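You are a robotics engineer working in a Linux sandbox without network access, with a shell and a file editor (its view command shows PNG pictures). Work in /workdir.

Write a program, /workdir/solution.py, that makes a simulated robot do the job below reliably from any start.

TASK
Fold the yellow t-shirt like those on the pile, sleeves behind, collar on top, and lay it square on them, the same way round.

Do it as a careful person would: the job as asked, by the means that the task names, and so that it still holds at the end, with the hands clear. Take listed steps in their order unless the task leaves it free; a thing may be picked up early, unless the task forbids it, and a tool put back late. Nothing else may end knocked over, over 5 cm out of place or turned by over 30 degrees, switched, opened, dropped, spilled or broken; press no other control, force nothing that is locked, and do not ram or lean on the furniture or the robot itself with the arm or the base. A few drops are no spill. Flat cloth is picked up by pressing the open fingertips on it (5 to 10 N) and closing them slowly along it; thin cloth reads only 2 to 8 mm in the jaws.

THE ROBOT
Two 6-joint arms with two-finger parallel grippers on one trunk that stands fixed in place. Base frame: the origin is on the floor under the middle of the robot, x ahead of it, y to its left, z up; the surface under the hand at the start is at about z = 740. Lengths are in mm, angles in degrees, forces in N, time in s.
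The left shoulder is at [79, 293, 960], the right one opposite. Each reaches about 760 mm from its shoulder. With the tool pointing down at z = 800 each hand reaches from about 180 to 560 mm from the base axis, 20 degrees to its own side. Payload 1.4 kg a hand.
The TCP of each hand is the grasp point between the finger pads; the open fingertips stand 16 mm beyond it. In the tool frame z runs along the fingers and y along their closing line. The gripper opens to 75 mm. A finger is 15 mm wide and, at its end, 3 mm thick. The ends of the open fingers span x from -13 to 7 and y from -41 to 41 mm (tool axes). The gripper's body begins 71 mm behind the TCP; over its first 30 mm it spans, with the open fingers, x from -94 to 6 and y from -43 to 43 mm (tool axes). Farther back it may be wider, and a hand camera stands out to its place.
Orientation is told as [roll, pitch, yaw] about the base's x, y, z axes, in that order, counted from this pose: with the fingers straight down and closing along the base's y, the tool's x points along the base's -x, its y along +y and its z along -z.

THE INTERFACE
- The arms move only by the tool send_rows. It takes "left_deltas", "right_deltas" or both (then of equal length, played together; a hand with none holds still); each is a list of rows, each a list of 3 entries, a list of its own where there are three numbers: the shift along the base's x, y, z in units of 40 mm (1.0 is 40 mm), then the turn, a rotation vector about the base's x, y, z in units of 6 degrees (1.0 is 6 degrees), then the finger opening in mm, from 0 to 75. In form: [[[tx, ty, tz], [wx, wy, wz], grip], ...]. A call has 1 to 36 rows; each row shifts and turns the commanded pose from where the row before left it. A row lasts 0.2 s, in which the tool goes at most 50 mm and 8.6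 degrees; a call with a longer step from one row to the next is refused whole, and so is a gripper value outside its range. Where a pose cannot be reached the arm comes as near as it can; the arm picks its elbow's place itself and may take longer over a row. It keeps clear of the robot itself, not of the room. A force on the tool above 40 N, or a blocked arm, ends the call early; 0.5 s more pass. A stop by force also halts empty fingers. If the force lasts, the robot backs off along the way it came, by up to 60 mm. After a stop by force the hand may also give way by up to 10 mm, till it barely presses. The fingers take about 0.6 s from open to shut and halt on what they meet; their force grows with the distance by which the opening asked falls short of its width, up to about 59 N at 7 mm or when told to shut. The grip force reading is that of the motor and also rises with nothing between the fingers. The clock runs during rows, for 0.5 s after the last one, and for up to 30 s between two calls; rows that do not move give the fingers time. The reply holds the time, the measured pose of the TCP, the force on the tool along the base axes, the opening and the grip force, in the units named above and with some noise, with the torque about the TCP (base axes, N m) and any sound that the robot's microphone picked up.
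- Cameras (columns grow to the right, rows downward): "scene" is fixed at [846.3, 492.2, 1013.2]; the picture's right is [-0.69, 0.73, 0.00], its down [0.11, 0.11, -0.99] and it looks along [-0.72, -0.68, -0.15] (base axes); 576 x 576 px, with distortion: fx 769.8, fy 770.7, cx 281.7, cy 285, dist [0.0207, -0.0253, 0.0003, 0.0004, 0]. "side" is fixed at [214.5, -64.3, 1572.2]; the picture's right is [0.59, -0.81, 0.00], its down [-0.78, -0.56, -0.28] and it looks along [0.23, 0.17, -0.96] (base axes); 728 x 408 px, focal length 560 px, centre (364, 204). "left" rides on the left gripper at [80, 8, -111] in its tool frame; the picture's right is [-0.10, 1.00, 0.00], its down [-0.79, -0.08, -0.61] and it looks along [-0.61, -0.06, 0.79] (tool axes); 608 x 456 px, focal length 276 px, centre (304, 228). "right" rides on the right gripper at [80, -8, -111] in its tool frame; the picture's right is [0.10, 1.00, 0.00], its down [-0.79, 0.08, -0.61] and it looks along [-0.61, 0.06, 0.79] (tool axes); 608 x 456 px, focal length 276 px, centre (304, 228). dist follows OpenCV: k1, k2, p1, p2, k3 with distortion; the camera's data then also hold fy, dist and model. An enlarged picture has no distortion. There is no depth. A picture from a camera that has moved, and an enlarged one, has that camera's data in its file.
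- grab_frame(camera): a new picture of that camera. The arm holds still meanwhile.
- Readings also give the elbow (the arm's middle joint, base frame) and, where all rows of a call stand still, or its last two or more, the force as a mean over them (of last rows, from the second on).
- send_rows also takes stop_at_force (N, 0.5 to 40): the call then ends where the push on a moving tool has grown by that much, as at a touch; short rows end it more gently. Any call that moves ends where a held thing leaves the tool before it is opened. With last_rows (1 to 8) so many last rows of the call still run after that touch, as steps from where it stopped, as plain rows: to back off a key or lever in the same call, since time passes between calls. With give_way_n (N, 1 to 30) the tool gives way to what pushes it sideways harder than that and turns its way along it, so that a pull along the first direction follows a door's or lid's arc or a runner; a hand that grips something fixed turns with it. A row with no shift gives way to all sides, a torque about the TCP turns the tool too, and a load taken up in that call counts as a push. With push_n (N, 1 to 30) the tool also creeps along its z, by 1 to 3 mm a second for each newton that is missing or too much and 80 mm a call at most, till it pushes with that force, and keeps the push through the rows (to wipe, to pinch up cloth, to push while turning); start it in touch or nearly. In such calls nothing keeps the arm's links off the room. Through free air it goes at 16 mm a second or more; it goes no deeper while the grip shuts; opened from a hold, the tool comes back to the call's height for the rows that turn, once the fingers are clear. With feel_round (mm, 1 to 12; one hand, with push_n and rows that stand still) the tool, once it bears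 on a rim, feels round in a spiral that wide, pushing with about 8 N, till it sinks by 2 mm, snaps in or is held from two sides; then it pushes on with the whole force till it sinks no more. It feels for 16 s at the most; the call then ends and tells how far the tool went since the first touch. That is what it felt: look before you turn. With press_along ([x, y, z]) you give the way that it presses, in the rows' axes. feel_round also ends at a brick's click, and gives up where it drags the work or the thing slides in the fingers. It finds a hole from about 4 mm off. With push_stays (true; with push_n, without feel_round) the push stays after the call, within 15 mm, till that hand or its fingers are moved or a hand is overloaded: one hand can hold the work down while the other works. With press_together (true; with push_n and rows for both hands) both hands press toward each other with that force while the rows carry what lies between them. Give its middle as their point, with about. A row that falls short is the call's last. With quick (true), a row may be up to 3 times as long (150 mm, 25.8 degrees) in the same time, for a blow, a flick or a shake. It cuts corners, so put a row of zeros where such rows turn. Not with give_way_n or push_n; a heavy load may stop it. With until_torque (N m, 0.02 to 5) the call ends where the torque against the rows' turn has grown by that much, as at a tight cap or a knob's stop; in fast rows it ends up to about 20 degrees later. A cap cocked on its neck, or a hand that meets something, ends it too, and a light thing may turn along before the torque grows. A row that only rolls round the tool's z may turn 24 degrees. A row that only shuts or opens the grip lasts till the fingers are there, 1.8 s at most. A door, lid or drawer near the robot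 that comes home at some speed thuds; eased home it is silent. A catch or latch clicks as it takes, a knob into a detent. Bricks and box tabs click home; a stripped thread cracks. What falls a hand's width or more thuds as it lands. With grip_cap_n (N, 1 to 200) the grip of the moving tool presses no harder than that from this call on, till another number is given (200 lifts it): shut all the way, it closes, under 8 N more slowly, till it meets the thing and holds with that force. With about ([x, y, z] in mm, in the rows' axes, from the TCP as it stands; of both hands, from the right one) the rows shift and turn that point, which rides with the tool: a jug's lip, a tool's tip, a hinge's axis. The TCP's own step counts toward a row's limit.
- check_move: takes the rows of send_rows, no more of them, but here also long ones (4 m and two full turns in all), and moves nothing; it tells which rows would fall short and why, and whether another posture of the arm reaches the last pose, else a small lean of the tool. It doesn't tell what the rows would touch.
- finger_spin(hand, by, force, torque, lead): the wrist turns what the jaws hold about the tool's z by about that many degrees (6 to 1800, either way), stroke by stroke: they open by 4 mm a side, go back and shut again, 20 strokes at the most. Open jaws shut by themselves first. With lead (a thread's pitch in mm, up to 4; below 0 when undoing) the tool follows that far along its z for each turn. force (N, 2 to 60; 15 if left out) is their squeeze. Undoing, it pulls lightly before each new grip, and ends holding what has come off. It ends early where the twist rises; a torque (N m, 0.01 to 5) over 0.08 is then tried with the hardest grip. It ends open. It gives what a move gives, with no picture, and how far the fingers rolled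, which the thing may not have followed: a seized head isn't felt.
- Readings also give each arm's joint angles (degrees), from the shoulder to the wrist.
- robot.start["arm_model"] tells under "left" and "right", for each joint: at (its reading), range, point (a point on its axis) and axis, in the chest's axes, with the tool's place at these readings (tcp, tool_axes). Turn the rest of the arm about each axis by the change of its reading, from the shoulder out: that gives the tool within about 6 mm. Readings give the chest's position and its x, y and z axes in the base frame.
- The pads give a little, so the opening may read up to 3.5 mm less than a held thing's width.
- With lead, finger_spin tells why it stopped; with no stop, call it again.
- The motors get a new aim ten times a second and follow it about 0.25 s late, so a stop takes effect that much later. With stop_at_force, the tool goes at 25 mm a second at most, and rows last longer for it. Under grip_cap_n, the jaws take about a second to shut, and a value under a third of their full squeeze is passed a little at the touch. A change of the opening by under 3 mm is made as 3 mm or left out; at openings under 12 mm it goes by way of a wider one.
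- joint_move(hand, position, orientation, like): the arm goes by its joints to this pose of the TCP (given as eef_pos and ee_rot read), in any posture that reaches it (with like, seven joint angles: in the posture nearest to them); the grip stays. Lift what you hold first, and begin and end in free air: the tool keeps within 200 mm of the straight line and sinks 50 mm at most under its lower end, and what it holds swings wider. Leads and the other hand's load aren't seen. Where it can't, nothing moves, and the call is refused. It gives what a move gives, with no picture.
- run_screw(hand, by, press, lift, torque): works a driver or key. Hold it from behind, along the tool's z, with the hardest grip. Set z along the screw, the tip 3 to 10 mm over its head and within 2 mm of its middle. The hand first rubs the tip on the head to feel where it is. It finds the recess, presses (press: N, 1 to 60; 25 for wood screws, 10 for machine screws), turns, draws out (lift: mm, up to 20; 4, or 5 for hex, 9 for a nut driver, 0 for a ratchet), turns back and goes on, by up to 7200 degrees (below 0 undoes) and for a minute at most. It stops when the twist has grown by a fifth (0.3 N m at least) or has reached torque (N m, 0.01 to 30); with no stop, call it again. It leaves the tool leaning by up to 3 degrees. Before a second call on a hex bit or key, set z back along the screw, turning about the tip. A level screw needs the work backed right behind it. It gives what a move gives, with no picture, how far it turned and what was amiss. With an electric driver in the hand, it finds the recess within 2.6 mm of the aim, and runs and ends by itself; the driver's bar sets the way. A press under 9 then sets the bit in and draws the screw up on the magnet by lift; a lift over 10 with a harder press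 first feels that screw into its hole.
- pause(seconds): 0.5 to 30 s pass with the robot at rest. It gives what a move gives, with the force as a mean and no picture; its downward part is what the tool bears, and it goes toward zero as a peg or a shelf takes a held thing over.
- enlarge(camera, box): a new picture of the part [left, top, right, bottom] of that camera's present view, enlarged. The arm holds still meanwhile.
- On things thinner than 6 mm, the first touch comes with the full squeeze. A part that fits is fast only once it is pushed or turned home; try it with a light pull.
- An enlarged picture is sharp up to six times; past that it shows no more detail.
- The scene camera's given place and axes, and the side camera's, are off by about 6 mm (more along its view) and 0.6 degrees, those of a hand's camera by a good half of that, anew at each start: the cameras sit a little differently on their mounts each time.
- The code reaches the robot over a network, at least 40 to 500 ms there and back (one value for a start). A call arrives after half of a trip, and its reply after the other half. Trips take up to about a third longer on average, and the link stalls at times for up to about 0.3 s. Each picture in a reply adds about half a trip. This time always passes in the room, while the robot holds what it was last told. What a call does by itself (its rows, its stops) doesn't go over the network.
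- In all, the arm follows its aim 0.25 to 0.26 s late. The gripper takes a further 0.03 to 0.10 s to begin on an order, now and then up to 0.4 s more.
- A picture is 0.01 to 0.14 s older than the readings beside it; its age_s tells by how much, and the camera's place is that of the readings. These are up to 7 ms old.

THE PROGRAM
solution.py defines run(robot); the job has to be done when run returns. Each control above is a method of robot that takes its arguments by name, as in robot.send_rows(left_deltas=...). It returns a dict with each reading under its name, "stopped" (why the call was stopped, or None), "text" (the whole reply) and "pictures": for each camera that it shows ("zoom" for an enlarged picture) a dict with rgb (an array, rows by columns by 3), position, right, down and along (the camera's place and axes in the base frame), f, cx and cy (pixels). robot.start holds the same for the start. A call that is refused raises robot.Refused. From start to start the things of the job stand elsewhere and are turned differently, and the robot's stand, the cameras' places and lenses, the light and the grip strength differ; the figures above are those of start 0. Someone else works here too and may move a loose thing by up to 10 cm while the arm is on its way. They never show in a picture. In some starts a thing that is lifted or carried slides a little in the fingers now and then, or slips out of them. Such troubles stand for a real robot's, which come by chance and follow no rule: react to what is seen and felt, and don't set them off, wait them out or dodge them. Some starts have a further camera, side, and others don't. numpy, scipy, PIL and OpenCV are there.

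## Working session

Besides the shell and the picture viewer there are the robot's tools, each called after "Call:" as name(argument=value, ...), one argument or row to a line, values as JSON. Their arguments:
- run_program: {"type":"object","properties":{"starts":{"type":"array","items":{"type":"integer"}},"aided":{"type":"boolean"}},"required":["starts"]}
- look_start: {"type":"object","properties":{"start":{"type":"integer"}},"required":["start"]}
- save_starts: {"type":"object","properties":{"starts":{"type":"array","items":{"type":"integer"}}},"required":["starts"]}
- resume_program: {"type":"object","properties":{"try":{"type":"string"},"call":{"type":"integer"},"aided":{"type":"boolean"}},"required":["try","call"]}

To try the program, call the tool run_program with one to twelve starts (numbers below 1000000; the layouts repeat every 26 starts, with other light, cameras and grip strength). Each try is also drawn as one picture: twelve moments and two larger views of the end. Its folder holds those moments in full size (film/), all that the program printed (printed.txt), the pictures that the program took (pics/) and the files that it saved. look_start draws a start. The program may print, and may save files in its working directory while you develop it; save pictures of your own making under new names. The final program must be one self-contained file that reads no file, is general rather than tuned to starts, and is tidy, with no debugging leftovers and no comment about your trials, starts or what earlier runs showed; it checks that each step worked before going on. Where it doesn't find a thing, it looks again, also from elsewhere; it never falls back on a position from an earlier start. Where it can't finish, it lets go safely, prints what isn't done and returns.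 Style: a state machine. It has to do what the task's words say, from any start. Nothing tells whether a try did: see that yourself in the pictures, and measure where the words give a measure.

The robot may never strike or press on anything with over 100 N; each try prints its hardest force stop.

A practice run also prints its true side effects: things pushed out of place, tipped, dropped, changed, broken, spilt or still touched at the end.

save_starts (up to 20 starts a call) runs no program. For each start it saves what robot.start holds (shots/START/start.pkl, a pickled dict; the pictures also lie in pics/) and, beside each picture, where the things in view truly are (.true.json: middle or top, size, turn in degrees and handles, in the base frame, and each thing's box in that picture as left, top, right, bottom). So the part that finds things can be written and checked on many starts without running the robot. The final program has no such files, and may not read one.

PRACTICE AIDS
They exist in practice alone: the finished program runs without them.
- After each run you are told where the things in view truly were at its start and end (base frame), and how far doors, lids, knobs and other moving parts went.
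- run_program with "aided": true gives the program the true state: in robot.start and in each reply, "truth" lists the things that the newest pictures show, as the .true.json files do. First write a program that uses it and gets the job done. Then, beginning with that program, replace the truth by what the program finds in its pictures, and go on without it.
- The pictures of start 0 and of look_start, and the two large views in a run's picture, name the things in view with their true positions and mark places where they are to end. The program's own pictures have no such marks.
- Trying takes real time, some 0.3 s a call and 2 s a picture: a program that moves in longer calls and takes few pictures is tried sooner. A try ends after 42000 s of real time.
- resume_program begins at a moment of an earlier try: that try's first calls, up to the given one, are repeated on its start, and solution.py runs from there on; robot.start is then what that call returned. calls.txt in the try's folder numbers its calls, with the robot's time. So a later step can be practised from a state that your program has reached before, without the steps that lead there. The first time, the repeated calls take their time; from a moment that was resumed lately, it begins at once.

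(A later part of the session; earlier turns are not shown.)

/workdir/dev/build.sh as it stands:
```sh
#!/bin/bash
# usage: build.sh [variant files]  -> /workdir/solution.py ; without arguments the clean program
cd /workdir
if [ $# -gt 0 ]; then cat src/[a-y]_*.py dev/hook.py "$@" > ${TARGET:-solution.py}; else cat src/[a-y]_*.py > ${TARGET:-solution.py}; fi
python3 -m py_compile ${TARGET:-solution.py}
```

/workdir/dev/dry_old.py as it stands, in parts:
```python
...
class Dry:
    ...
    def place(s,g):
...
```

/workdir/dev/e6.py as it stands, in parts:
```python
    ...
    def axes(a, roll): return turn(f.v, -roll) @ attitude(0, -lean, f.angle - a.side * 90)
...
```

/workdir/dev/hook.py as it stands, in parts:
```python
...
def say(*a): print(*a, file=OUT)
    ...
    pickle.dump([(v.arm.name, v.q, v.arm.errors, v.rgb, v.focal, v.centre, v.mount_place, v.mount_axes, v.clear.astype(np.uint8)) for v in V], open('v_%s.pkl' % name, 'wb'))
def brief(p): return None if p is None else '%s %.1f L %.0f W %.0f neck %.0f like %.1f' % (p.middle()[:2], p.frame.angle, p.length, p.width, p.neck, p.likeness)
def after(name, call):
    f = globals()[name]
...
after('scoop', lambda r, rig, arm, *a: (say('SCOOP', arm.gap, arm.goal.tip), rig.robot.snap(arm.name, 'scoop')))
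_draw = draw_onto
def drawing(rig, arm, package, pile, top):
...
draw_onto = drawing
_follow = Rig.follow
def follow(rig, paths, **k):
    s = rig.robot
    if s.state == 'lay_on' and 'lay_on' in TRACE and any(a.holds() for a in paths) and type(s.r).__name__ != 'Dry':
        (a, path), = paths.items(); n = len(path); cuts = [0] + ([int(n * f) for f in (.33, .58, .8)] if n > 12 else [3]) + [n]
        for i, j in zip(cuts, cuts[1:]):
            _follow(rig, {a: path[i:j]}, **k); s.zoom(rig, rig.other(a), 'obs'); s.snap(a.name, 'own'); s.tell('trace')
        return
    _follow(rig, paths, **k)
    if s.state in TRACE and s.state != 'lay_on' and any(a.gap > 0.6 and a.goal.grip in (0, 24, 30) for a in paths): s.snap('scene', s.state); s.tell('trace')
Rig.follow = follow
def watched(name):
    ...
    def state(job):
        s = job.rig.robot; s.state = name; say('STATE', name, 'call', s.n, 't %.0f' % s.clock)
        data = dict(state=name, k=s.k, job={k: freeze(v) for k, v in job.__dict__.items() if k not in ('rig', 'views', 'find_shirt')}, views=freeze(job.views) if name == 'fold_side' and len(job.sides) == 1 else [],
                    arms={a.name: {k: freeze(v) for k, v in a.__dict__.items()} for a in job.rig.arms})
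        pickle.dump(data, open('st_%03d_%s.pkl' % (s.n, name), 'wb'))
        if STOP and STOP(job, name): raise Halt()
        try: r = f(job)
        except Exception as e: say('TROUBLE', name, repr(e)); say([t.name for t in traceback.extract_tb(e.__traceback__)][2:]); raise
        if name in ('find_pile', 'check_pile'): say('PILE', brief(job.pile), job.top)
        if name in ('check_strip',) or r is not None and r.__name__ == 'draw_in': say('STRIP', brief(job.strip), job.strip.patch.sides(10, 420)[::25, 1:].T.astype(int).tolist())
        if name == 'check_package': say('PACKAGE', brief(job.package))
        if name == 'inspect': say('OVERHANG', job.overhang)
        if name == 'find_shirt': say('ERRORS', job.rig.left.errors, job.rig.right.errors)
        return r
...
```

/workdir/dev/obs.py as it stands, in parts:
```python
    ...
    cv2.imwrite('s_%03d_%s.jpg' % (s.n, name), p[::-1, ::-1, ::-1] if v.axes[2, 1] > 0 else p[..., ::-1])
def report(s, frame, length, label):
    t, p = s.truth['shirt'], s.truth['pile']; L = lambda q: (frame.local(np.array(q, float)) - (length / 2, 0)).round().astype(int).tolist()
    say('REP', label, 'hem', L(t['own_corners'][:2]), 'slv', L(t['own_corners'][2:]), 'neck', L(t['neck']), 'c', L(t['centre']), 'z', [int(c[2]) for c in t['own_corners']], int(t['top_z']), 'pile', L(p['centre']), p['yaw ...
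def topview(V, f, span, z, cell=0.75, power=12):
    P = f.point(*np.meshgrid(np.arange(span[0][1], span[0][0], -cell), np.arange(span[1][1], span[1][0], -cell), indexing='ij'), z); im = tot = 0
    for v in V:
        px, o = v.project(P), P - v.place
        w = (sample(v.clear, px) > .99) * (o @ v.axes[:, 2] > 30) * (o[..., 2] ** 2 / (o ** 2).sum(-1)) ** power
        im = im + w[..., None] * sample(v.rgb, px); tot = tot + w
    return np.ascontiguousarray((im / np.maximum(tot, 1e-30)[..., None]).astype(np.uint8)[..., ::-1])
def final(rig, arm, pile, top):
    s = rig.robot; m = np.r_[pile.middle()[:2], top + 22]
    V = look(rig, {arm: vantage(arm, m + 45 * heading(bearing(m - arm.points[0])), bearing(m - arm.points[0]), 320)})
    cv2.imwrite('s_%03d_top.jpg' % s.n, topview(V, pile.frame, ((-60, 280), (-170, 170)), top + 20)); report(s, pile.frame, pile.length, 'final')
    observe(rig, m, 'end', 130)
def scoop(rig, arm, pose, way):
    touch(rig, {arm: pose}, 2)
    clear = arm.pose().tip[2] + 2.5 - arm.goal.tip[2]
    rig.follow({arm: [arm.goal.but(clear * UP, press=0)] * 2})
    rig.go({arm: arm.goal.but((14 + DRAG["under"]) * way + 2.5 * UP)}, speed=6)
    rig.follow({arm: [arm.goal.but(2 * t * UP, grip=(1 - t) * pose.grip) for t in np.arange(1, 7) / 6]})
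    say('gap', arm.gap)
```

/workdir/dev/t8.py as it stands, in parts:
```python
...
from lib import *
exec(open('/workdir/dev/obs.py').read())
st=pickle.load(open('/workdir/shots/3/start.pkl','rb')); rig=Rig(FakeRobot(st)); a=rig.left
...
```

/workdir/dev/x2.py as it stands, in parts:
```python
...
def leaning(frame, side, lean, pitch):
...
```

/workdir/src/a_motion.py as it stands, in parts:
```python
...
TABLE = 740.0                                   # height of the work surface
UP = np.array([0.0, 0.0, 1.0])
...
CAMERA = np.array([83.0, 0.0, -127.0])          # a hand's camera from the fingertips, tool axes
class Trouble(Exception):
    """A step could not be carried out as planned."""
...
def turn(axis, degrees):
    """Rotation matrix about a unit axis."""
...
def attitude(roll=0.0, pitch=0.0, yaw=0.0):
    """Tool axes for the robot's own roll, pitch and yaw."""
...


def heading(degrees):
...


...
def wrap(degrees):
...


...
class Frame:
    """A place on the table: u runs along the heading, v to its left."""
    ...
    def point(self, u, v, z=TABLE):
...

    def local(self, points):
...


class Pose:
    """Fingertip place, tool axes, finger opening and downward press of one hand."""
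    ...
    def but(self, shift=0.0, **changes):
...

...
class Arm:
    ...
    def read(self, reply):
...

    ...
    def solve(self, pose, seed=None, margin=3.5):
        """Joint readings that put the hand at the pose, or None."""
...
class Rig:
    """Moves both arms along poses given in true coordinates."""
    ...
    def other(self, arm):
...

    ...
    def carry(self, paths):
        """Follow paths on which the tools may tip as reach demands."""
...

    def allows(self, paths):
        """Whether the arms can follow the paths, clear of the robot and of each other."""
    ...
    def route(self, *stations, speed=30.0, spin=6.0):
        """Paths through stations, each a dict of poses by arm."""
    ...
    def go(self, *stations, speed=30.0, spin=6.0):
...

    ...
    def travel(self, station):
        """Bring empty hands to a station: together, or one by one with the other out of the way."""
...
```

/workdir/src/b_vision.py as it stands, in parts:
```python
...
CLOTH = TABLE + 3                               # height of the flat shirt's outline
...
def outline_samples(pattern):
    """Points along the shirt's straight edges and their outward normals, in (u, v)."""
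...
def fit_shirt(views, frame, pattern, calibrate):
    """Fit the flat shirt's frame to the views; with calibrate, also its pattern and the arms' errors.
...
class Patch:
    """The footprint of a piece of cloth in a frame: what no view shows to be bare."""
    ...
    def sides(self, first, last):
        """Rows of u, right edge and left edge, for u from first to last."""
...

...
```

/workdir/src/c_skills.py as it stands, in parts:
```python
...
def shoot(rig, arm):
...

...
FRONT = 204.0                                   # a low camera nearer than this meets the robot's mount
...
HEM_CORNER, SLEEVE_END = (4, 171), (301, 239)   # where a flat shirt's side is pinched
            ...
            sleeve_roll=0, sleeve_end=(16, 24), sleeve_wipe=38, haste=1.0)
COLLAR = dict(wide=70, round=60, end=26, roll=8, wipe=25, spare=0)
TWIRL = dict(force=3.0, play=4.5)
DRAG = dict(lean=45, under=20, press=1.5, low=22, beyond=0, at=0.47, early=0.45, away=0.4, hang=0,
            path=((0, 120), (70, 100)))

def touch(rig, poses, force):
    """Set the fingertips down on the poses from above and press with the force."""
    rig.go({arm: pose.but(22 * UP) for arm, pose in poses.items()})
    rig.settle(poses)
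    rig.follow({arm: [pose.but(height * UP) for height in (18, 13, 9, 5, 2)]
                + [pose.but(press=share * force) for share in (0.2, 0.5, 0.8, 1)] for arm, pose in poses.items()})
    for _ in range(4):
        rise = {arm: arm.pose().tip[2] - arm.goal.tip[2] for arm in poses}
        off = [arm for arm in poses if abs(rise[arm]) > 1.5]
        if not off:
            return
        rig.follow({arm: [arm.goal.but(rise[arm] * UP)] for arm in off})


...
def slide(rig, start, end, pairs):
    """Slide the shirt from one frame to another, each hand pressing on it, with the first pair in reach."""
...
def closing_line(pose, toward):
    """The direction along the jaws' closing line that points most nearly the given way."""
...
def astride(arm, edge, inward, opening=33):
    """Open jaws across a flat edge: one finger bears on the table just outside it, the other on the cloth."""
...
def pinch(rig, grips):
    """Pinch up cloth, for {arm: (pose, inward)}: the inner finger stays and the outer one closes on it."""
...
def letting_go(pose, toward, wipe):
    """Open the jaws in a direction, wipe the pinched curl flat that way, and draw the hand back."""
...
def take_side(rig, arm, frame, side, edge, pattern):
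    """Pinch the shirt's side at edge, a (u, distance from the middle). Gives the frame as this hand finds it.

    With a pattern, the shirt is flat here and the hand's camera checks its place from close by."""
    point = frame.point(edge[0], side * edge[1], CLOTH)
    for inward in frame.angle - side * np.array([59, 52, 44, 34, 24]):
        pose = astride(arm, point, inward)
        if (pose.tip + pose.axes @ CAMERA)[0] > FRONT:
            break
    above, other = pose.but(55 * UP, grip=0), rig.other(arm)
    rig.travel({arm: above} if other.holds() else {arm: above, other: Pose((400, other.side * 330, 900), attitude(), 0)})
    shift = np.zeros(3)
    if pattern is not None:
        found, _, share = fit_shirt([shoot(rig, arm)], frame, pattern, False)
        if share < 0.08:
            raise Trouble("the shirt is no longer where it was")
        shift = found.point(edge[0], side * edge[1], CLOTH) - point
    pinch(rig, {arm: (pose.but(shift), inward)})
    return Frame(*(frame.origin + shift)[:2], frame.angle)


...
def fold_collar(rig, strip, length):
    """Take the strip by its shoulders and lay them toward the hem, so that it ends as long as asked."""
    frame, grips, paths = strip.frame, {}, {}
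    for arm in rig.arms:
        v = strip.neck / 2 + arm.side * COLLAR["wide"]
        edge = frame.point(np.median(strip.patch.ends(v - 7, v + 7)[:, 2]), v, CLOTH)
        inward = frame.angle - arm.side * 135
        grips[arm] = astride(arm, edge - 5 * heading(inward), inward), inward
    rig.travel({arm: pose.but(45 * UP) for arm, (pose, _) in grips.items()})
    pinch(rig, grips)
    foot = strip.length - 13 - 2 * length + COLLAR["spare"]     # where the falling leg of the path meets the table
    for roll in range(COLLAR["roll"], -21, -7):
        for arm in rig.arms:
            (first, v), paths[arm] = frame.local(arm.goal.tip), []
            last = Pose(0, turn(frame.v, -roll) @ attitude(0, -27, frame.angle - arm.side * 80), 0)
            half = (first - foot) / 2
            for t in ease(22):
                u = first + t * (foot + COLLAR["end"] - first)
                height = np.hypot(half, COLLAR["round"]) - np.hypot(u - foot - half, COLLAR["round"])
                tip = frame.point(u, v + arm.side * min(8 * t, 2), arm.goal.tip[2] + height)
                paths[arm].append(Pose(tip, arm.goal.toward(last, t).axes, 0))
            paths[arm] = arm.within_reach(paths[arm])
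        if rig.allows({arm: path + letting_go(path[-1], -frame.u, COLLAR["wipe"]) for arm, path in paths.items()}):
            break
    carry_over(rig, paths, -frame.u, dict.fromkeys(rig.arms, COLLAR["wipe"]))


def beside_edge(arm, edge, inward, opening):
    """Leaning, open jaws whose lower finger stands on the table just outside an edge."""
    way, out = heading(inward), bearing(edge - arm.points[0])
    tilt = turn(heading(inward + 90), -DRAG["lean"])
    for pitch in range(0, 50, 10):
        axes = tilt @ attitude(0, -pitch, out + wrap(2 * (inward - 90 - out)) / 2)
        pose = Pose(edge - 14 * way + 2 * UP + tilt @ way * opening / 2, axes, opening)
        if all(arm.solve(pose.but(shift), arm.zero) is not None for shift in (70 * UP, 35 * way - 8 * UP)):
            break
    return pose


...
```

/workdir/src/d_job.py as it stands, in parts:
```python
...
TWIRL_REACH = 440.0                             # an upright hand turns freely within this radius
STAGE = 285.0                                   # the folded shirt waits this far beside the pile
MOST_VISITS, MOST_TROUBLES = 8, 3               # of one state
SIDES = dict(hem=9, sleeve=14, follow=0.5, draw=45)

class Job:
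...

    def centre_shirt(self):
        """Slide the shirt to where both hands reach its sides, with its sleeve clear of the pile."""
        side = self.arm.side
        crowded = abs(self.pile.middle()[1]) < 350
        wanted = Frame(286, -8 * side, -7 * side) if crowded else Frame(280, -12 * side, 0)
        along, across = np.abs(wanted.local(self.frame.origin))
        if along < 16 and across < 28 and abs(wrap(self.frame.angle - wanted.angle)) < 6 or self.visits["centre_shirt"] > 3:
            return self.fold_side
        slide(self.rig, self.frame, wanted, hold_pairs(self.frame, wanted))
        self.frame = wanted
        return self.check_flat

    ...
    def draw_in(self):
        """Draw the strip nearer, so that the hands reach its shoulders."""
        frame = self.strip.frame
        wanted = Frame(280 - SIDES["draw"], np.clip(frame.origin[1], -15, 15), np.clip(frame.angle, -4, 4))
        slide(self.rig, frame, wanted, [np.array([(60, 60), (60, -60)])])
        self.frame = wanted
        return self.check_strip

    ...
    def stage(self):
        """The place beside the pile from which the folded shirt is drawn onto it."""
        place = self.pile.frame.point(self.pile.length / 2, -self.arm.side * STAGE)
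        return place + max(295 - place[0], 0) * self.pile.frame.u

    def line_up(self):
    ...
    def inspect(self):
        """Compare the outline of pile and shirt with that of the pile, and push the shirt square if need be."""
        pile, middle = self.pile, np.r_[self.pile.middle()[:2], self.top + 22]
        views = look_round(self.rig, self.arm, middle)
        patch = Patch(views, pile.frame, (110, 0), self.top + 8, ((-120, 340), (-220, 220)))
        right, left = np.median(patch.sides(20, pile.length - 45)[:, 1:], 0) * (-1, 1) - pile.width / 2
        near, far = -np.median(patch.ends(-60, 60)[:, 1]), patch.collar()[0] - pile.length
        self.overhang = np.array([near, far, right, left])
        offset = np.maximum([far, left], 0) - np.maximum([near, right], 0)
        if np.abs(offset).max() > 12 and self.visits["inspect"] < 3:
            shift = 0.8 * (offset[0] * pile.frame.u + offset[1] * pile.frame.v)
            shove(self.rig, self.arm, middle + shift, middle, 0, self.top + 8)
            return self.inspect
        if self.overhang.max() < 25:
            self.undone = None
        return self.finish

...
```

```bash
cd /workdir && rm -rf dev/src_old dev/src_old2 && cp -r src dev/src_old4 && python3 - <<'EOF'
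import re
p='src/c_skills.py'; s=open(p).read()
def sub(a,b):
    global s
    assert s.count(a)==1,(s.count(a),a); s=s.replace(a,b)
sub("COLLAR = dict(wide=70, round=60, end=26, roll=8, wipe=25, spare=0)","COLLAR = dict(inset=13, outside=5, opening=33, round=60, end=26, roll=8, wipe=25, spare=0)")
a=s.index("DRAG = dict("); b=s.index("\n\n\ndef touch")
s=s[:a]+"""DRAG = dict(lean=45, under=20, at=0.47, away=0.4,
            path=((215, 25), (145, 55), (108, 88), (70, 120), (42, 88), (19, 53), (2, 22)))"""+s[b:]
a=s.index("    point = frame.point(edge[0], side * edge[1], CLOTH)\n"); b=s.index("    pinch(rig, {arm: (pose.but(shift), inward)})")
s=s[:a]+'''    point, other = frame.point(edge[0], side * edge[1], CLOTH), rig.other(arm)
    aside = {} if other.holds() else {other: Pose((400, other.side * 330, 900), attitude(), 0)}
    slants = frame.angle - side * np.array([59, 52, 44, 34, 24])
    for inward in slants:
        pose = astride(arm, point, inward)
        if (pose.tip + pose.axes @ CAMERA)[0] > FRONT or inward == slants[-1]:
            rig.travel({arm: pose.but(55 * UP, grip=0), **aside})
            if rig.allows({arm: [pose, pose.but(-5 * UP - 6 * frame.u, press=6)]}):
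                break
    shift = np.zeros(3)
    if pattern is not None:
        found, _, share = fit_shirt([shoot(rig, arm)], frame, pattern, False)
        if share > 0.08:
            shift = found.point(edge[0], side * edge[1], CLOTH) - point
        elif not other.holds():
            raise Trouble("the shirt is no longer where it was")
'''+s[b:]
sub('''    for arm in rig.arms:
        v = strip.neck / 2 + arm.side * COLLAR["wide"]
''','''    _, right, left = np.median(strip.patch.sides(strip.length - 65, strip.length - 35), 0)
    for arm, v in ((rig.left, left - COLLAR["inset"]), (rig.right, right + COLLAR["inset"])):
''')
sub("astride(arm, edge - 5 * heading(inward), inward), inward",'astride(arm, edge - COLLAR["outside"] * heading(inward), inward, COLLAR["opening"]), inward')
sub('''    for roll in range(COLLAR["roll"], -21, -7):
''','''    off_middle = (left + right) / 2
    for roll in range(COLLAR["roll"], -21, -7):
''')
sub("v + arm.side * min(8 * t, 2), arm.goal","v + arm.side * min(8 * t, 2) - t * off_middle, arm.goal")
sub('''        if rig.allows({arm: path + letting_go(path[-1], -frame.u, COLLAR["wipe"]) for arm, path in paths.items()}):
''','''        wholes = {arm: path + letting_go(path[-1], -frame.u, COLLAR["wipe"]) for arm, path in paths.items()}
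        if rig.allows({arm: [pose.but(-2 * arm.side * frame.v) for pose in path] for arm, path in wholes.items()}):
''')
s=s[:s.index("def beside_edge")]+'''def leaning(arm, frame, tip, pitch):
    """A pose at the tip that points across the frame toward the other arm, by up to 45 degrees; and by how much."""
    for lean in range(DRAG["lean"], -21, -3):
        pose = Pose(tip, turn(frame.u, -arm.side * lean) @ attitude(0, -pitch, frame.angle), 0)
        if arm.solve(pose, arm.zero, margin=6) is not None:
            break
    return pose, lean


def scoop(rig, arm, pose, way):
    """Slip the lower finger along the table under the edge of a folded shirt and shut the jaws on all its layers."""
    touch(rig, {arm: pose}, 2)
    if arm.pose().tip[2] > pose.tip[2] + 12:
        raise Trouble("the finger does not get down beside the shirt")
    rig.follow({arm: [arm.goal.but((arm.pose().tip[2] + 2.5 - arm.goal.tip[2]) * UP, press=0)] * 2})
    rig.go({arm: arm.goal.but((14 + DRAG["under"]) * way + 2.5 * UP)}, speed=6)
    rig.follow({arm: [arm.goal.but(2 * t * UP, grip=(1 - t) * pose.grip) for t in np.arange(1, 7) / 6]})
    if not arm.holds() or arm.gap < 4:
        let_down(rig, arm, -way)
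        raise Trouble("the jaws do not hold all layers of the shirt")


def let_down(rig, arm, away):
    """Open the jaws upward and draw the lower finger out from under the cloth."""
    upper, back = closing_line(arm.goal, UP - 0.3 * away), DRAG["away"] * away - arm.goal.axes[:, 2]
    path = [arm.goal.but(k / 2 * upper[2] * UP, grip=k) for k in (14, 22, 30)]
    path += [path[-1].but(k * back / np.linalg.norm(back)) for k in (8, 18, 30, 45)]
    rig.carry({arm: path + [path[-1].but(k * UP) for k in (15, 30)]})


def draw_onto(rig, arm, package, pile, top):
    """Take the folded shirt by the side next to the pile, draw it up over the pile and lay it down.

    The shirt always trails at a slant: hanging, it would fall open, and flat, it would drag the pile along."""
    def stations(along, held, pitch):
        along += (pile.length - package.length) / 2
        return [leaning(arm, pile.frame, pile.frame.point(along, held - side * back, top + height), pitch)
                for back, height in DRAG["path"]]

    def near_edge(patch):
        return np.median(patch.sides(along - 15, along + 15)[:, 2 if side > 0 else 1])
    side, frame, along = arm.side, package.frame, DRAG["at"] * package.length
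    edge, way = near_edge(package.patch), -side * frame.v
    for pitch in range(0, 41, 5):
        pose, lean = leaning(arm, frame, frame.point(along, edge, TABLE + 20), pitch)
        if lean > 40 and min(lean for _, lean in stations(along + 8, side * 60, pitch)) > 10:
            break
    pose = Pose(frame.point(along, edge + side * 14, TABLE + 2) + 27.5 * closing_line(pose, way), pose.axes, 55)
    rig.travel({arm: pose.but(70 * UP, grip=0)})
    close = Patch([shoot(rig, arm)], frame, (along, 0), TABLE + 6, ((-80, 300), (-220, 220)))
    shift = near_edge(close) - edge
    scoop(rig, arm, pose, way)
    draw_onto.note = shift, pitch, *frame.local(arm.pose().tip)
    rig.carry(rig.route(*[{arm: pose} for pose, _ in stations(*frame.local(arm.pose().tip), pitch)], speed=16))
    let_down(rig, arm, side * pile.frame.v)
'''
open(p,'w').write(s)

p='src/d_job.py'; s=open(p).read()
sub("STAGE = 285.0 ","STAGE = 325.0 ")
sub("hem=9, sleeve=14","hem=6, sleeve=11")
a=s.index("        side = self.arm.side\n        crowded"); b=s.index("        slide(self.rig, self.frame, wanted, hold_pairs")
s=s[:a]+'''        away = -self.arm.side
        places = [Frame(287, away * y, away * angle) for y, angle in ((8, 0), (16, 0), (18, 2), (20, 4), (22, 6))]
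        wanted = next((frame for frame in places if self.room(frame) > 6), places[-1])
        along, across = np.abs(wanted.local(self.frame.origin))
        there = along < 15 and across < 22 and abs(wrap(self.frame.angle - wanted.angle)) < 4.5
        if there and self.room(self.frame) > min(self.room(wanted) - 10, 0) or self.visits["centre_shirt"] > 3:
            return self.fold_side
'''+s[b:]
sub('''    def centre_shirt(self):''','''    def room(self, frame):
        """How much farther than needed the pile is from a flat shirt and from the fingers that pinch it."""
        pile, flip = self.pile, (1, self.arm.side)

        def distance(points):
            offset = pile.frame.local(frame.point(*(points * flip).T)) - (pile.length / 2 - 8, 0)
            return np.linalg.norm(np.maximum(np.abs(offset) - (pile.length / 2, pile.width / 2), 0), axis=1).min()
        return min(distance(np.array([HEM_CORNER, SLEEVE_END])) - 30, distance(outline_samples(self.pattern)[0]) - 8)

    def centre_shirt(self):''')
a=s.index('        wanted = Frame(280 - SIDES'); b=s.index("        self.frame = wanted\n        return self.check_strip")
s=s[:a]+'''        hem, collar = frame.origin[1], frame.point(self.strip.length, 0)[1]
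        if abs(collar) < 22 and abs(frame.angle) < 3.5:
            wanted, holds = Frame(280 - SIDES["draw"], np.clip(hem, -15, 15), frame.angle), [(60, 60), (60, -60)]
        else:
            wanted, holds = Frame(280 - SIDES["draw"], 0, 0), [(320, 0), (60, 0)][::1 if collar > 0 else -1]
        slide(self.rig, frame, wanted, [np.array(holds)])
'''+s[b:]
sub('''        return place + max(295 - place[0], 0) * self.pile.frame.u
''','''        too_far = np.clip(np.linalg.norm((place - self.arm.points[0])[:2]) - 520, 0, 50)
        return place + (max(305 - place[0], 0) - too_far) * self.pile.frame.u
''')
a=s.index("        offset = np.maximum([far, left], 0)"); b=s.index("        if self.overhang.max() < 25")
s=s[:a]+s[b:]
open(p,'w').write(s)

p='dev/hook.py'; s=open(p).read()
a=s.index("_draw = draw_onto"); b=s.index("_follow = Rig.follow")
s=s[:a]+"after('draw_onto', lambda r, *a: say('NOTE shift, pitch, along, held', np.array(draw_onto.note, float)))\n"+s[b:]
a=s.index("    if s.state == 'lay_on' and 'lay_on' in TRACE"); b=s.index("    _follow(rig, paths, **k)\n    if s.state in TRACE")
s=s[:a]+s[b:]
s=s.replace("if name == 'inspect': say('OVERHANG', job.overhang)","if name == 'inspect': say('OVERHANG', job.overhang); report(s, job.pile, 'final')\n        if name == 'check_package': report(s, job.package, 'package')")
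s=s.replace("def brief(p)",'''def report(s, f, label):
    if 'pile' not in s.truth: return
    t, p = s.truth['shirt'], s.truth['pile']; L = lambda q: (f.frame.local(np.array(q, float)) - (f.length / 2, 0)).round().astype(int).tolist()
    say('REP', label, 'hem', L(t['own_corners'][:2]), 'slv', L(t['own_corners'][2:]), 'neck', L(t['neck']), 'c', L(t['centre']), 'top', int(t['top_z']), *(('pile', L(p['centre']), '%.0f' % wrap(p['yaw'] + 90 - f.frame.angle)) if label != 'package' else ()))
def brief(p)''')
open(p,'w').write(s)
s=open('dev/obs.py').read(); a=s.index('def report'); b=s.index('def topview'); s=s[:a]+s[b:s.index('def scoop')]; s=s.replace("report(s, pile.frame, pile.length, 'final')","report(s, pile, 'final')"); open('dev/obs.py','w').write(s)
EOF
cat > dev/v3.py <<'EOF'
TRACE = ('fold_collar',)
def variant(k):
    COLLAR.update([dict(inset=14), dict(inset=9), dict(inset=12, outside=0, opening=35)][k % 3])
    say(COLLAR)
EOF
dev/build.sh dev/v3.py; (for n in 0 6 19 2; do python3 dev/dry.py $n; done > /tmp/d1.txt 2>&1 &  for n in 18 23 21 3; do python3 dev/dry.py $n; done > /tmp/d2.txt 2>&1; wait); cat /tmp/d1.txt /tmp/d2.txt; grep -h 'NOTE\|^STRIP' /tmp/dry/*/out.txt | cut -c1-60
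```

```text
The shirt lies folded on the pile.
dry 0 sim 248 s, real 18 s
The shirt lies folded on the pile.
dry 6 sim 226 s, real 18 s
The shirt lies folded on the pile.
dry 19 sim 226 s, real 17 s
The shirt lies folded on the pile.
dry 2 sim 249 s, real 18 s
The shirt lies folded on the pile.
dry 18 sim 242 s, real 17 s
The shirt lies folded on the pile.
dry 23 sim 250 s, real 17 s
The shirt lies folded on the pile.
dry 21 sim 228 s, real 16 s
The shirt lies folded on the pile.
dry 3 sim 224 s, real 16 s
STRIP [507.3 26.6] 2.1 L 440 W 182 neck -1 like 2.3 [[-91, -
STRIP [455.3 0.5] 0.1 L 441 W 180 neck 0 like 2.2 [[-89, -89
NOTE shift, pitch, along, held [4.0 0.0 100.6 -55.9]
STRIP [500.0 12.7] 0.2 L 441 W 180 neck -1 like 2.3 [[-89, -
STRIP [455.2 13.0] 0.3 L 440 W 182 neck 0 like 2.3 [[-89, -9
STRIP [500.1 12.2] 0.0 L 441 W 182 neck 0 like 2.4 [[-91, -9
STRIP [455.4 12.2] 0.0 L 441 W 182 neck 0 like 2.4 [[-91, -9
STRIP [499.4 12.0] 0.2 L 442 W 180 neck 0 like 2.3 [[-89, -8
STRIP [455.2 12.2] 0.3 L 440 W 180 neck 0 like 2.3 [[-91, -9
STRIP [500.2 11.4] 0.1 L 441 W 182 neck 0 like 2.4 [[-89, -8
STRIP [455.4 11.3] 0.2 L 441 W 182 neck -1 like 2.3 [[-91, -
STRIP [500.2 12.3] -0.2 L 440 W 182 neck 1 like 2.2 [[-91, -
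STRIP [455.1 12.8] -0.2 L 440 W 182 neck 1 like 2.3 [[-91, -
STRIP [500.0 12.6] -0.0 L 441 W 182 neck 0 like 2.4 [[-91, -
STRIP [455.4 13.6] -0.0 L 441 W 182 neck 1 like 2.3 [[-91, -
STRIP [500.5 12.2] -0.1 L 440 W 180 neck 0 like 2.3 [[-91, -
STRIP [455.4 12.3] -0.0 L 441 W 182 neck 1 like 2.2 [[-91, -
STRIP [500.6 11.4] 0.2 L 440 W 182 neck -1 like 2.4 [[-89, -
STRIP [455.4 11.1] 0.2 L 441 W 182 neck -1 like 2.3 [[-91, -
NOTE shift, held, along [2.0 54.8 107.0]
STRIP [504.9 34.8] 7.2 L 440 W 180 neck 0 like 2.1 [[-89, -8
STRIP [454.9 22.7] 4.1 L 441 W 180 neck 1 like 2.2 [[-89, -8
NOTE shift, held, along [4.0 55.7 97.8]
STRIP [499.8 12.5] 0.0 L 441 W 182 neck -1 like 2.2 [[-91, -
STRIP [455.2 13.0] 0.2 L 440 W 182 neck -1 like 2.3 [[-91, -
STRIP [500.0 11.9] 0.1 L 441 W 182 neck 0 like 2.4 [[-91, -8
STRIP [455.2 12.0] 0.0 L 440 W 182 neck 0 like 2.2 [[-91, -9
NOTE shift, held, along [2.0 55.3 107.2]
STRIP [500.1 11.5] -0.0 L 441 W 182 neck 0 like 2.4 [[-91, -
STRIP [455.4 11.5] -0.0 L 441 W 182 neck 0 like 2.4 [[-91, -
NOTE shift, held, along [2.0 56.4 105.8]
STRIP [499.9 11.8] 0.0 L 441 W 182 neck 0 like 2.3 [[-91, -9
STRIP [455.2 11.7] 0.0 L 440 W 182 neck 0 like 2.4 [[-91, -9
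NOTE shift, held, along [4.0 55.1 100.7]
STRIP [500.1 12.3] 0.1 L 441 W 182 neck 0 like 2.4 [[-91, -9
STRIP [455.4 12.2] 0.0 L 441 W 182 neck 1 like 2.3 [[-91, -9
STRIP [500.0 12.4] 0.1 L 441 W 180 neck 0 like 2.4 [[-89, -8
STRIP [455.3 13.1] 0.4 L 441 W 182 neck -1 like 2.3 [[-89, -
NOTE shift, held, along [2.0 51.6 110.6]
STRIP [504.5 35.1] 7.1 L 439 W 180 neck 0 like 2.3 [[-89, -8
STRIP [454.6 23.8] 4.0 L 440 W 182 neck 1 like 2.4 [[-91, -9
NOTE shift, held, along [4.0 52.0 110.4]
STRIP [507.1 16.0] -0.1 L 440 W 182 neck 1 like 2.4 [[-91, -
STRIP [454.1 14.6] 0.0 L 442 W 182 neck 0 like 2.4 [[-89, -8
NOTE shift, pitch, along, held [4.0 0.0 103.0 -54.7]
STRIP [504.4 35.1] 6.9 L 440 W 182 neck 1 like 2.2 [[-91, -9
STRIP [454.7 24.2] 4.0 L 440 W 182 neck 1 like 2.4 [[-91, -9
NOTE shift, held, along [4.0 55.9 99.3]
STRIP [507.6 7.4] -0.1 L 440 W 182 neck 1 like 2.4 [[-91, -9
STRIP [455.4 7.1] -0.2 L 441 W 182 neck 0 like 2.4 [[-91, -9
NOTE shift, pitch, along, held [2.0 40.0 106.5 -55.9]
STRIP [507.1 8.7] -0.0 L 440 W 182 neck 0 like 2.3 [[-91, -9
STRIP [455.1 9.7] 0.0 L 440 W 182 neck 0 like 2.4 [[-91, -91
NOTE shift, pitch, along, held [4.0 15.0 98.7 -55.2]
STRIP [500.6 11.7] 0.1 L 440 W 180 neck 0 like 2.3 [[-89, -8
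STRIP [455.4 11.7] 0.2 L 441 W 182 neck -1 like 2.2 [[-91, -
STRIP [507.5 7.5] -0.1 L 440 W 182 neck 0 like 2.3 [[-91, -9
STRIP [455.4 6.9] -0.3 L 441 W 182 neck 1 like 2.4 [[-91, -9
NOTE shift, pitch, along, held [4.0 10.0 106.0 -55.3]
STRIP [500.5 12.0] 0.3 L 440 W 182 neck -1 like 2.2 [[-89, -
STRIP [455.3 12.0] 0.3 L 441 W 182 neck 0 like 2.3 [[-91, -9
STRIP [507.4 7.2] -0.0 L 440 W 180 neck 0 like 2.4 [[-89, -8
STRIP [455.2 7.2] 0.0 L 440 W 180 neck -1 like 2.4 [[-91, -9
NOTE shift, pitch, along, held [4.0 10.0 100.4 -56.0]
STRIP [505.0 35.4] 7.2 L 440 W 180 neck -1 like 2.2 [[-89, -
STRIP [455.0 23.6] 4.0 L 441 W 182 neck 1 like 2.4 [[-91, -9
STRIP [499.7 12.3] 0.0 L 441 W 180 neck 1 like 2.2 [[-91, -9
STRIP [455.1 12.4] 0.0 L 440 W 182 neck 0 like 2.4 [[-91, -9
STRIP [507.5 7.7] -0.1 L 440 W 182 neck 0 like 2.3 [[-91, -9
STRIP [455.4 7.8] -0.1 L 441 W 182 neck 0 like 2.2 [[-91, -9
NOTE shift, pitch, along, held [2.0 5.0 106.4 -53.9]
STRIP [500.3 12.9] 0.2 L 439 W 182 neck 0 like 2.5 [[-89, -8
STRIP [455.1 13.8] 0.4 L 440 W 182 neck 0 like 2.4 [[-89, -9
STRIP [504.7 35.6] 7.2 L 440 W 182 neck -1 like 2.2 [[-89, -
STRIP [454.8 24.1] 4.0 L 441 W 182 neck 1 like 2.3 [[-91, -9
STRIP [507.2 8.2] 0.0 L 440 W 180 neck 0 like 2.3 [[-91, -91
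STRIP [455.1 8.6] 0.0 L 440 W 182 neck 0 like 2.4 [[-91, -91
NOTE shift, pitch, along, held [4.0 0.0 95.3 -55.0]
STRIP [500.4 11.6] 0.1 L 440 W 180 neck 0 like 2.3 [[-89, -8
STRIP [455.3 11.5] 0.2 L 441 W 182 neck -1 like 2.3 [[-91, -
STRIP [500.6 11.2] 0.2 L 440 W 180 neck -1 like 2.4 [[-89, -
STRIP [455.4 10.9] 0.2 L 441 W 182 neck -1 like 2.2 [[-91, -
STRIP [504.9 34.8] 7.2 L 440 W 180 neck -1 like 2.1 [[-89, -
STRIP [454.8 22.7] 4.1 L 441 W 180 neck 1 like 2.3 [[-89, -8
```

```bash
cd /workdir && rm -rf /tmp/dry/* runs/024_* && for d in runs/023_*; do [ $d != runs/023_start965 ] && rm -rf $d; done; ls runs
```

```text
023_start965
```

Call:
run_program(
  starts=[2106,2138,2176,2203,2212,2259,2283,2289,2319,2348,2379,2414],
  aided=true,
)

```text
start 2106: the program ran to its end; ended at 408 s after 247 calls; force stops 0; side effects: none; picture: runs/032_start2106/film.png
truly, at the start (base frame, mm): yellow t-shirt middle [519.0, 19.0, 742.0], its own corners (two of the hem, then the upper outer ends) [[313.0, -178.0, 742.0], [266.0, 151.0, 742.0], [597.0, 285.0, 743.0], [668.0, -215.0, 743.0]], the middle of its top edge [720.0, 48.0, 742.0], 100% lying open; folded yellow t-shirt middle [456.0, -315.0, 792.0], turned -99.0 degrees; folded yellow t-shirt middle [458.0, -329.0, 771.0], turned -98.0 degrees; folded yellow t-shirt middle [464.0, -325.0, 750.0], turned -100.0 degrees
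truly, at the end (base frame, mm): yellow t-shirt middle [447.0, -299.0, 819.0], its own corners (two of the hem, then the upper outer ends) [[542.0, -274.0, 817.0], [525.0, -343.0, 818.0], [483.0, -247.0, 813.0], [443.0, -350.0, 826.0]], the middle of its top edge [551.0, -318.0, 805.0], 24% lying open; folded yellow t-shirt middle [456.0, -315.0, 792.0], turned -99.0 degrees; folded yellow t-shirt middle [458.0, -329.0, 771.0], turned -98.0 degrees; folded yellow t-shirt middle [464.0, -325.0, 750.0], turned -100.0 degrees
The shirt lies folded on the pile.

start 2138: the program ran to its end; ended at 318 s after 244 calls; force stops 0; side effects: none; picture: runs/032_start2138/film.png
truly, at the start (base frame, mm): yellow t-shirt middle [476.0, 107.0, 742.0], its own corners (two of the hem, then the upper outer ends) [[298.0, -116.0, 742.0], [208.0, 204.0, 742.0], [517.0, 381.0, 743.0], [655.0, -105.0, 743.0]], the middle of its top edge [671.0, 162.0, 742.0], 100% lying open; folded yellow t-shirt middle [319.0, -292.0, 792.0], turned -79.0 degrees; folded yellow t-shirt middle [325.0, -293.0, 771.0], turned -78.0 degrees; folded yellow t-shirt middle [329.0, -286.0, 750.0], turned -81.0 degrees
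truly, at the end (base frame, mm): yellow t-shirt middle [311.0, -277.0, 816.0], its own corners (two of the hem, then the upper outer ends) [[398.0, -193.0, 812.0], [409.0, -285.0, 809.0], [298.0, -245.0, 807.0], [333.0, -327.0, 816.0]], the middle of its top edge [408.0, -263.0, 804.0], 26% lying open; folded yellow t-shirt middle [319.0, -292.0, 792.0], turned -79.0 degrees; folded yellow t-shirt middle [325.0, -293.0, 771.0], turned -78.0 degrees; folded yellow t-shirt middle [329.0, -286.0, 750.0], turned -81.0 degrees
Not done: the folded shirt does not lie square on the pile.

start 2176: the program ran to its end; ended at 332 s after 258 calls; force stops 0; side effects: none; picture: runs/032_start2176/film.png
truly, at the start (base frame, mm): yellow t-shirt middle [536.0, 106.0, 742.0], its own corners (two of the hem, then the upper outer ends) [[315.0, -74.0, 742.0], [295.0, 258.0, 742.0], [636.0, 364.0, 743.0], [666.0, -139.0, 743.0]], the middle of its top edge [738.0, 118.0, 742.0], 100% lying open; folded yellow t-shirt middle [435.0, -304.0, 792.0], turned -106.0 degrees; folded yellow t-shirt middle [435.0, -315.0, 771.0], turned -105.0 degrees; folded yellow t-shirt middle [442.0, -309.0, 750.0], turned -108.0 degrees
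truly, at the end (base frame, mm): yellow t-shirt middle [428.0, -273.0, 813.0], its own corners (two of the hem, then the upper outer ends) [[506.0, -242.0, 812.0], [470.0, -328.0, 821.0], [472.0, -225.0, 810.0], [444.0, -320.0, 816.0]], the middle of its top edge [511.0, -318.0, 804.0], 25% lying open; folded yellow t-shirt middle [429.0, -315.0, 792.0], turned -99.0 degrees; folded yellow t-shirt middle [435.0, -315.0, 771.0], turned -105.0 degrees; folded yellow t-shirt middle [442.0, -309.0, 750.0], turned -108.0 degrees
Trouble in fold_collar: left hand out of reach, approached as far as the arm can: row 6 (row 6: the arm would meet the other arm; short by 3.0 mm and 0.0 degrees)
The shirt lies folded on the pile.

start 2203: the program ran to its end; ended at 264 s after 224 calls; force stops 0; side effects: none; picture: runs/032_start2203/film.png
truly, at the start (base frame, mm): yellow t-shirt middle [496.0, -42.0, 742.0], its own corners (two of the hem, then the upper outer ends) [[243.0, -173.0, 742.0], [291.0, 156.0, 742.0], [646.0, 191.0, 743.0], [573.0, -308.0, 743.0]], the middle of its top edge [697.0, -71.0, 742.0], 100% lying open; folded yellow t-shirt middle [491.0, -580.0, 792.0], turned -74.0 degrees
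truly, at the end (base frame, mm): yellow t-shirt middle [473.0, -577.0, 817.0], its own corners (two of the hem, then the upper outer ends) [[524.0, -514.0, 814.0], [551.0, -569.0, 816.0], [501.0, -545.0, 807.0], [510.0, -622.0, 825.0]], the middle of its top edge [575.0, -546.0, 804.0], 27% lying open; folded yellow t-shirt middle [491.0, -580.0, 792.0], turned -74.0 degrees; folded yellow t-shirt middle [497.0, -584.0, 771.0], turned -73.0 degrees; folded yellow t-shirt middle [501.0, -575.0, 750.0], turned -76.0 degrees
The shirt lies folded on the pile.

start 2212: the program ran to its end; ended at 286 s after 244 calls; force stops 0; side effects: none; picture: runs/032_start2212/film.png
truly, at the start (base frame, mm): yellow t-shirt middle [498.0, 139.0, 742.0], its own corners (two of the hem, then the upper outer ends) [[315.0, -81.0, 742.0], [232.0, 242.0, 742.0], [546.0, 412.0, 743.0], [672.0, -77.0, 743.0]], the middle of its top edge [694.0, 190.0, 742.0], 100% lying open
truly, at the end (base frame, mm): yellow t-shirt middle [530.0, -344.0, 818.0], its own corners (two of the hem, then the upper outer ends) [[611.0, -295.0, 812.0], [596.0, -399.0, 815.0], [562.0, -305.0, 810.0], [561.0, -393.0, 835.0]], the middle of its top edge [607.0, -361.0, 804.0], 25% lying open; folded yellow t-shirt middle [540.0, -360.0, 792.0], turned -93.0 degrees; folded yellow t-shirt middle [544.0, -368.0, 771.0], turned -91.0 degrees; folded yellow t-shirt middle [549.0, -365.0, 750.0], turned -94.0 degrees
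The shirt lies folded on the pile.

start 2259: the program ran to its end; ended at 313 s after 242 calls; force stops 0; side effects: none; picture: runs/032_start2259/film.png
truly, at the start (base frame, mm): yellow t-shirt middle [487.0, -98.0, 742.0], its own corners (two of the hem, then the upper outer ends) [[237.0, -235.0, 742.0], [277.0, 95.0, 742.0], [631.0, 139.0, 743.0], [571.0, -362.0, 743.0]], the middle of its top edge [688.0, -122.0, 742.0], 100% lying open; folded yellow t-shirt middle [507.0, -489.0, 792.0], turned -118.0 degrees; folded yellow t-shirt middle [504.0, -492.0, 771.0], turned -117.0 degrees; folded yellow t-shirt middle [512.0, -490.0, 750.0], turned -120.0 degrees
truly, at the end (base frame, mm): yellow t-shirt middle [508.0, -434.0, 802.0], its own corners (two of the hem, then the upper outer ends) [[553.0, -282.0, 754.0], [615.0, -372.0, 761.0], [540.0, -445.0, 811.0], [487.0, -532.0, 820.0]], the middle of its top edge [578.0, -510.0, 804.0], 34% lying open; folded yellow t-shirt middle [507.0, -489.0, 792.0], turned -118.0 degrees; folded yellow t-shirt middle [504.0, -492.0, 771.0], turned -117.0 degrees; folded yellow t-shirt middle [512.0, -490.0, 750.0], turned -120.0 degrees
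Not done: the folded shirt does not lie square on the pile.

start 2283: the program ran to its end; ended at 350 s after 259 calls; force stops 0; side effects: none; picture: runs/032_start2283/film.png
truly, at the start (base frame, mm): yellow t-shirt middle [533.0, -136.0, 742.0], its own corners (two of the hem, then the upper outer ends) [[299.0, -299.0, 742.0], [305.0, 34.0, 742.0], [651.0, 114.0, 742.0], [644.0, -390.0, 743.0]], the middle of its top edge [736.0, -140.0, 742.0], 100% lying open; folded yellow t-shirt middle [405.0, -557.0, 792.0], turned -96.0 degrees; folded yellow t-shirt middle [408.0, -568.0, 771.0], turned -95.0 degrees; folded yellow t-shirt middle [414.0, -564.0, 750.0], turned -98.0 degrees
truly, at the end (base frame, mm): yellow t-shirt middle [389.0, -535.0, 815.0], its own corners (two of the hem, then the upper outer ends) [[453.0, -497.0, 810.0], [442.0, -579.0, 820.0], [426.0, -491.0, 811.0], [416.0, -594.0, 822.0]], the middle of its top edge [492.0, -539.0, 804.0], 26% lying open; folded yellow t-shirt middle [405.0, -557.0, 792.0], turned -96.0 degrees; folded yellow t-shirt middle [408.0, -568.0, 771.0], turned -95.0 degrees; folded yellow t-shirt middle [414.0, -564.0, 750.0], turned -98.0 degrees
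The shirt lies folded on the pile.

start 2289: the program ran to its end; ended at 261 s after 223 calls; force stops 0; side effects: none; picture: runs/032_start2289/film.png
truly, at the start (base frame, mm): yellow t-shirt middle [446.0, 56.0, 742.0], its own corners (two of the hem, then the upper outer ends) [[226.0, -126.0, 742.0], [204.0, 206.0, 742.0], [544.0, 315.0, 743.0], [577.0, -189.0, 743.0]], the middle of its top edge [648.0, 69.0, 742.0], 100% lying open; folded yellow t-shirt middle [297.0, -368.0, 792.0], turned -99.0 degrees; folded yellow t-shirt middle [299.0, -382.0, 771.0], turned -98.0 degrees; folded yellow t-shirt middle [305.0, -378.0, 750.0], turned -101.0 degrees
truly, at the end (base frame, mm): yellow t-shirt middle [295.0, -318.0, 805.0], its own corners (two of the hem, then the upper outer ends) [[330.0, -166.0, 751.0], [383.0, -254.0, 747.0], [319.0, -314.0, 824.0], [294.0, -408.0, 813.0]], the middle of its top edge [392.0, -395.0, 804.0], 33% lying open; folded yellow t-shirt middle [297.0, -369.0, 792.0], turned -99.0 degrees; folded yellow t-shirt middle [299.0, -382.0, 771.0], turned -98.0 degrees; folded yellow t-shirt middle [305.0, -378.0, 750.0], turned -101.0 degrees
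Not done: the folded shirt does not lie square on the pile.

start 2319: the program ran to its end; ended at 312 s after 225 calls; force stops 0; side effects: none; picture: runs/032_start2319/film.png
truly, at the start (base frame, mm): yellow t-shirt middle [464.0, 90.0, 742.0], its own corners (two of the hem, then the upper outer ends) [[223.0, -62.0, 742.0], [243.0, 270.0, 742.0], [594.0, 335.0, 743.0], [563.0, -169.0, 743.0]], the middle of its top edge [667.0, 77.0, 742.0], 100% lying open; folded yellow t-shirt middle [367.0, -347.0, 792.0], turned -96.0 degrees; folded yellow t-shirt middle [370.0, -358.0, 771.0], turned -95.0 degrees; folded yellow t-shirt middle [376.0, -355.0, 750.0], turned -98.0 degrees
truly, at the end (base frame, mm): yellow t-shirt middle [367.0, -327.0, 818.0], its own corners (two of the hem, then the upper outer ends) [[455.0, -290.0, 811.0], [432.0, -372.0, 819.0], [398.0, -297.0, 809.0], [376.0, -399.0, 834.0]], the middle of its top edge [460.0, -351.0, 805.0], 25% lying open; folded yellow t-shirt middle [367.0, -347.0, 792.0], turned -96.0 degrees; folded yellow t-shirt middle [370.0, -358.0, 771.0], turned -95.0 degrees; folded yellow t-shirt middle [376.0, -355.0, 750.0], turned -98.0 degrees
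Not done: the folded shirt does not lie square on the pile.

start 2348: the program ran to its end; ended at 318 s after 239 calls; force stops 0; side effects: none; picture: runs/032_start2348/film.png
truly, at the start (base frame, mm): yellow t-shirt middle [476.0, 73.0, 742.0], its own corners (two of the hem, then the upper outer ends) [[313.0, -161.0, 742.0], [202.0, 153.0, 742.0], [500.0, 349.0, 743.0], [668.0, -126.0, 743.0]], the middle of its top edge [667.0, 141.0, 742.0], 100% lying open; folded yellow t-shirt middle [367.0, -401.0, 792.0], turned -103.0 degrees; folded yellow t-shirt middle [368.0, -414.0, 771.0], turned -102.0 degrees; folded yellow t-shirt middle [374.0, -408.0, 750.0], turned -105.0 degrees
truly, at the end (base frame, mm): yellow t-shirt middle [365.0, -386.0, 815.0], its own corners (two of the hem, then the upper outer ends) [[458.0, -350.0, 811.0], [434.0, -447.0, 817.0], [378.0, -366.0, 807.0], [374.0, -417.0, 813.0]], the middle of its top edge [450.0, -421.0, 804.0], 27% lying open; folded yellow t-shirt middle [367.0, -401.0, 792.0], turned -103.0 degrees; folded yellow t-shirt middle [368.0, -414.0, 771.0], turned -102.0 degrees; folded yellow t-shirt middle [374.0, -408.0, 750.0], turned -105.0 degrees
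The shirt lies folded on the pile.

start 2379: the program ran to its end; ended at 290 s after 228 calls; force stops 0; side effects: none; picture: runs/032_start2379/film.png
truly, at the start (base frame, mm): yellow t-shirt middle [487.0, 62.0, 742.0], its own corners (two of the hem, then the upper outer ends) [[233.0, -67.0, 742.0], [284.0, 262.0, 742.0], [639.0, 294.0, 743.0], [562.0, -205.0, 743.0]], the middle of its top edge [687.0, 31.0, 742.0], 100% lying open; folded yellow t-shirt middle [371.0, -384.0, 792.0], turned -90.0 degrees; folded yellow t-shirt middle [378.0, -390.0, 771.0], turned -88.0 degrees; folded yellow t-shirt middle [381.0, -385.0, 750.0], turned -91.0 degrees
truly, at the end (base frame, mm): yellow t-shirt middle [366.0, -373.0, 820.0], its own corners (two of the hem, then the upper outer ends) [[438.0, -338.0, 808.0], [448.0, -414.0, 814.0], [378.0, -355.0, 807.0], [395.0, -429.0, 838.0]], the middle of its top edge [462.0, -381.0, 804.0], 24% lying open; folded yellow t-shirt middle [371.0, -384.0, 792.0], turned -90.0 degrees; folded yellow t-shirt middle [378.0, -390.0, 771.0], turned -88.0 degrees; folded yellow t-shirt middle [381.0, -385.0, 750.0], turned -91.0 degrees
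The shirt lies folded on the pile.

start 2414: the program ran to its end; ended at 332 s after 272 calls; force stops 0; side effects: none; picture: runs/032_start2414/film.png
truly, at the start (base frame, mm): yellow t-shirt middle [418.0, 43.0, 742.0], its own corners (two of the hem, then the upper outer ends) [[196.0, -136.0, 742.0], [178.0, 197.0, 742.0], [519.0, 302.0, 743.0], [547.0, -202.0, 743.0]], the middle of its top edge [621.0, 55.0, 742.0], 100% lying open; folded yellow t-shirt middle [481.0, -471.0, 792.0], turned -107.0 degrees; folded yellow t-shirt middle [482.0, -482.0, 771.0], turned -106.0 degrees; folded yellow t-shirt middle [488.0, -475.0, 750.0], turned -108.0 degrees
truly, at the end (base frame, mm): yellow t-shirt middle [472.0, -459.0, 817.0], its own corners (two of the hem, then the upper outer ends) [[575.0, -352.0, 757.0], [522.0, -525.0, 825.0], [520.0, -418.0, 808.0], [470.0, -528.0, 834.0]], the middle of its top edge [555.0, -511.0, 804.0], 27% lying open; folded yellow t-shirt middle [481.0, -471.0, 792.0], turned -107.0 degrees; folded yellow t-shirt middle [482.0, -482.0, 771.0], turned -106.0 degrees; folded yellow t-shirt middle [488.0, -475.0, 750.0], turned -108.0 degrees
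Not done: the folded shirt does not lie square on the pile.
```

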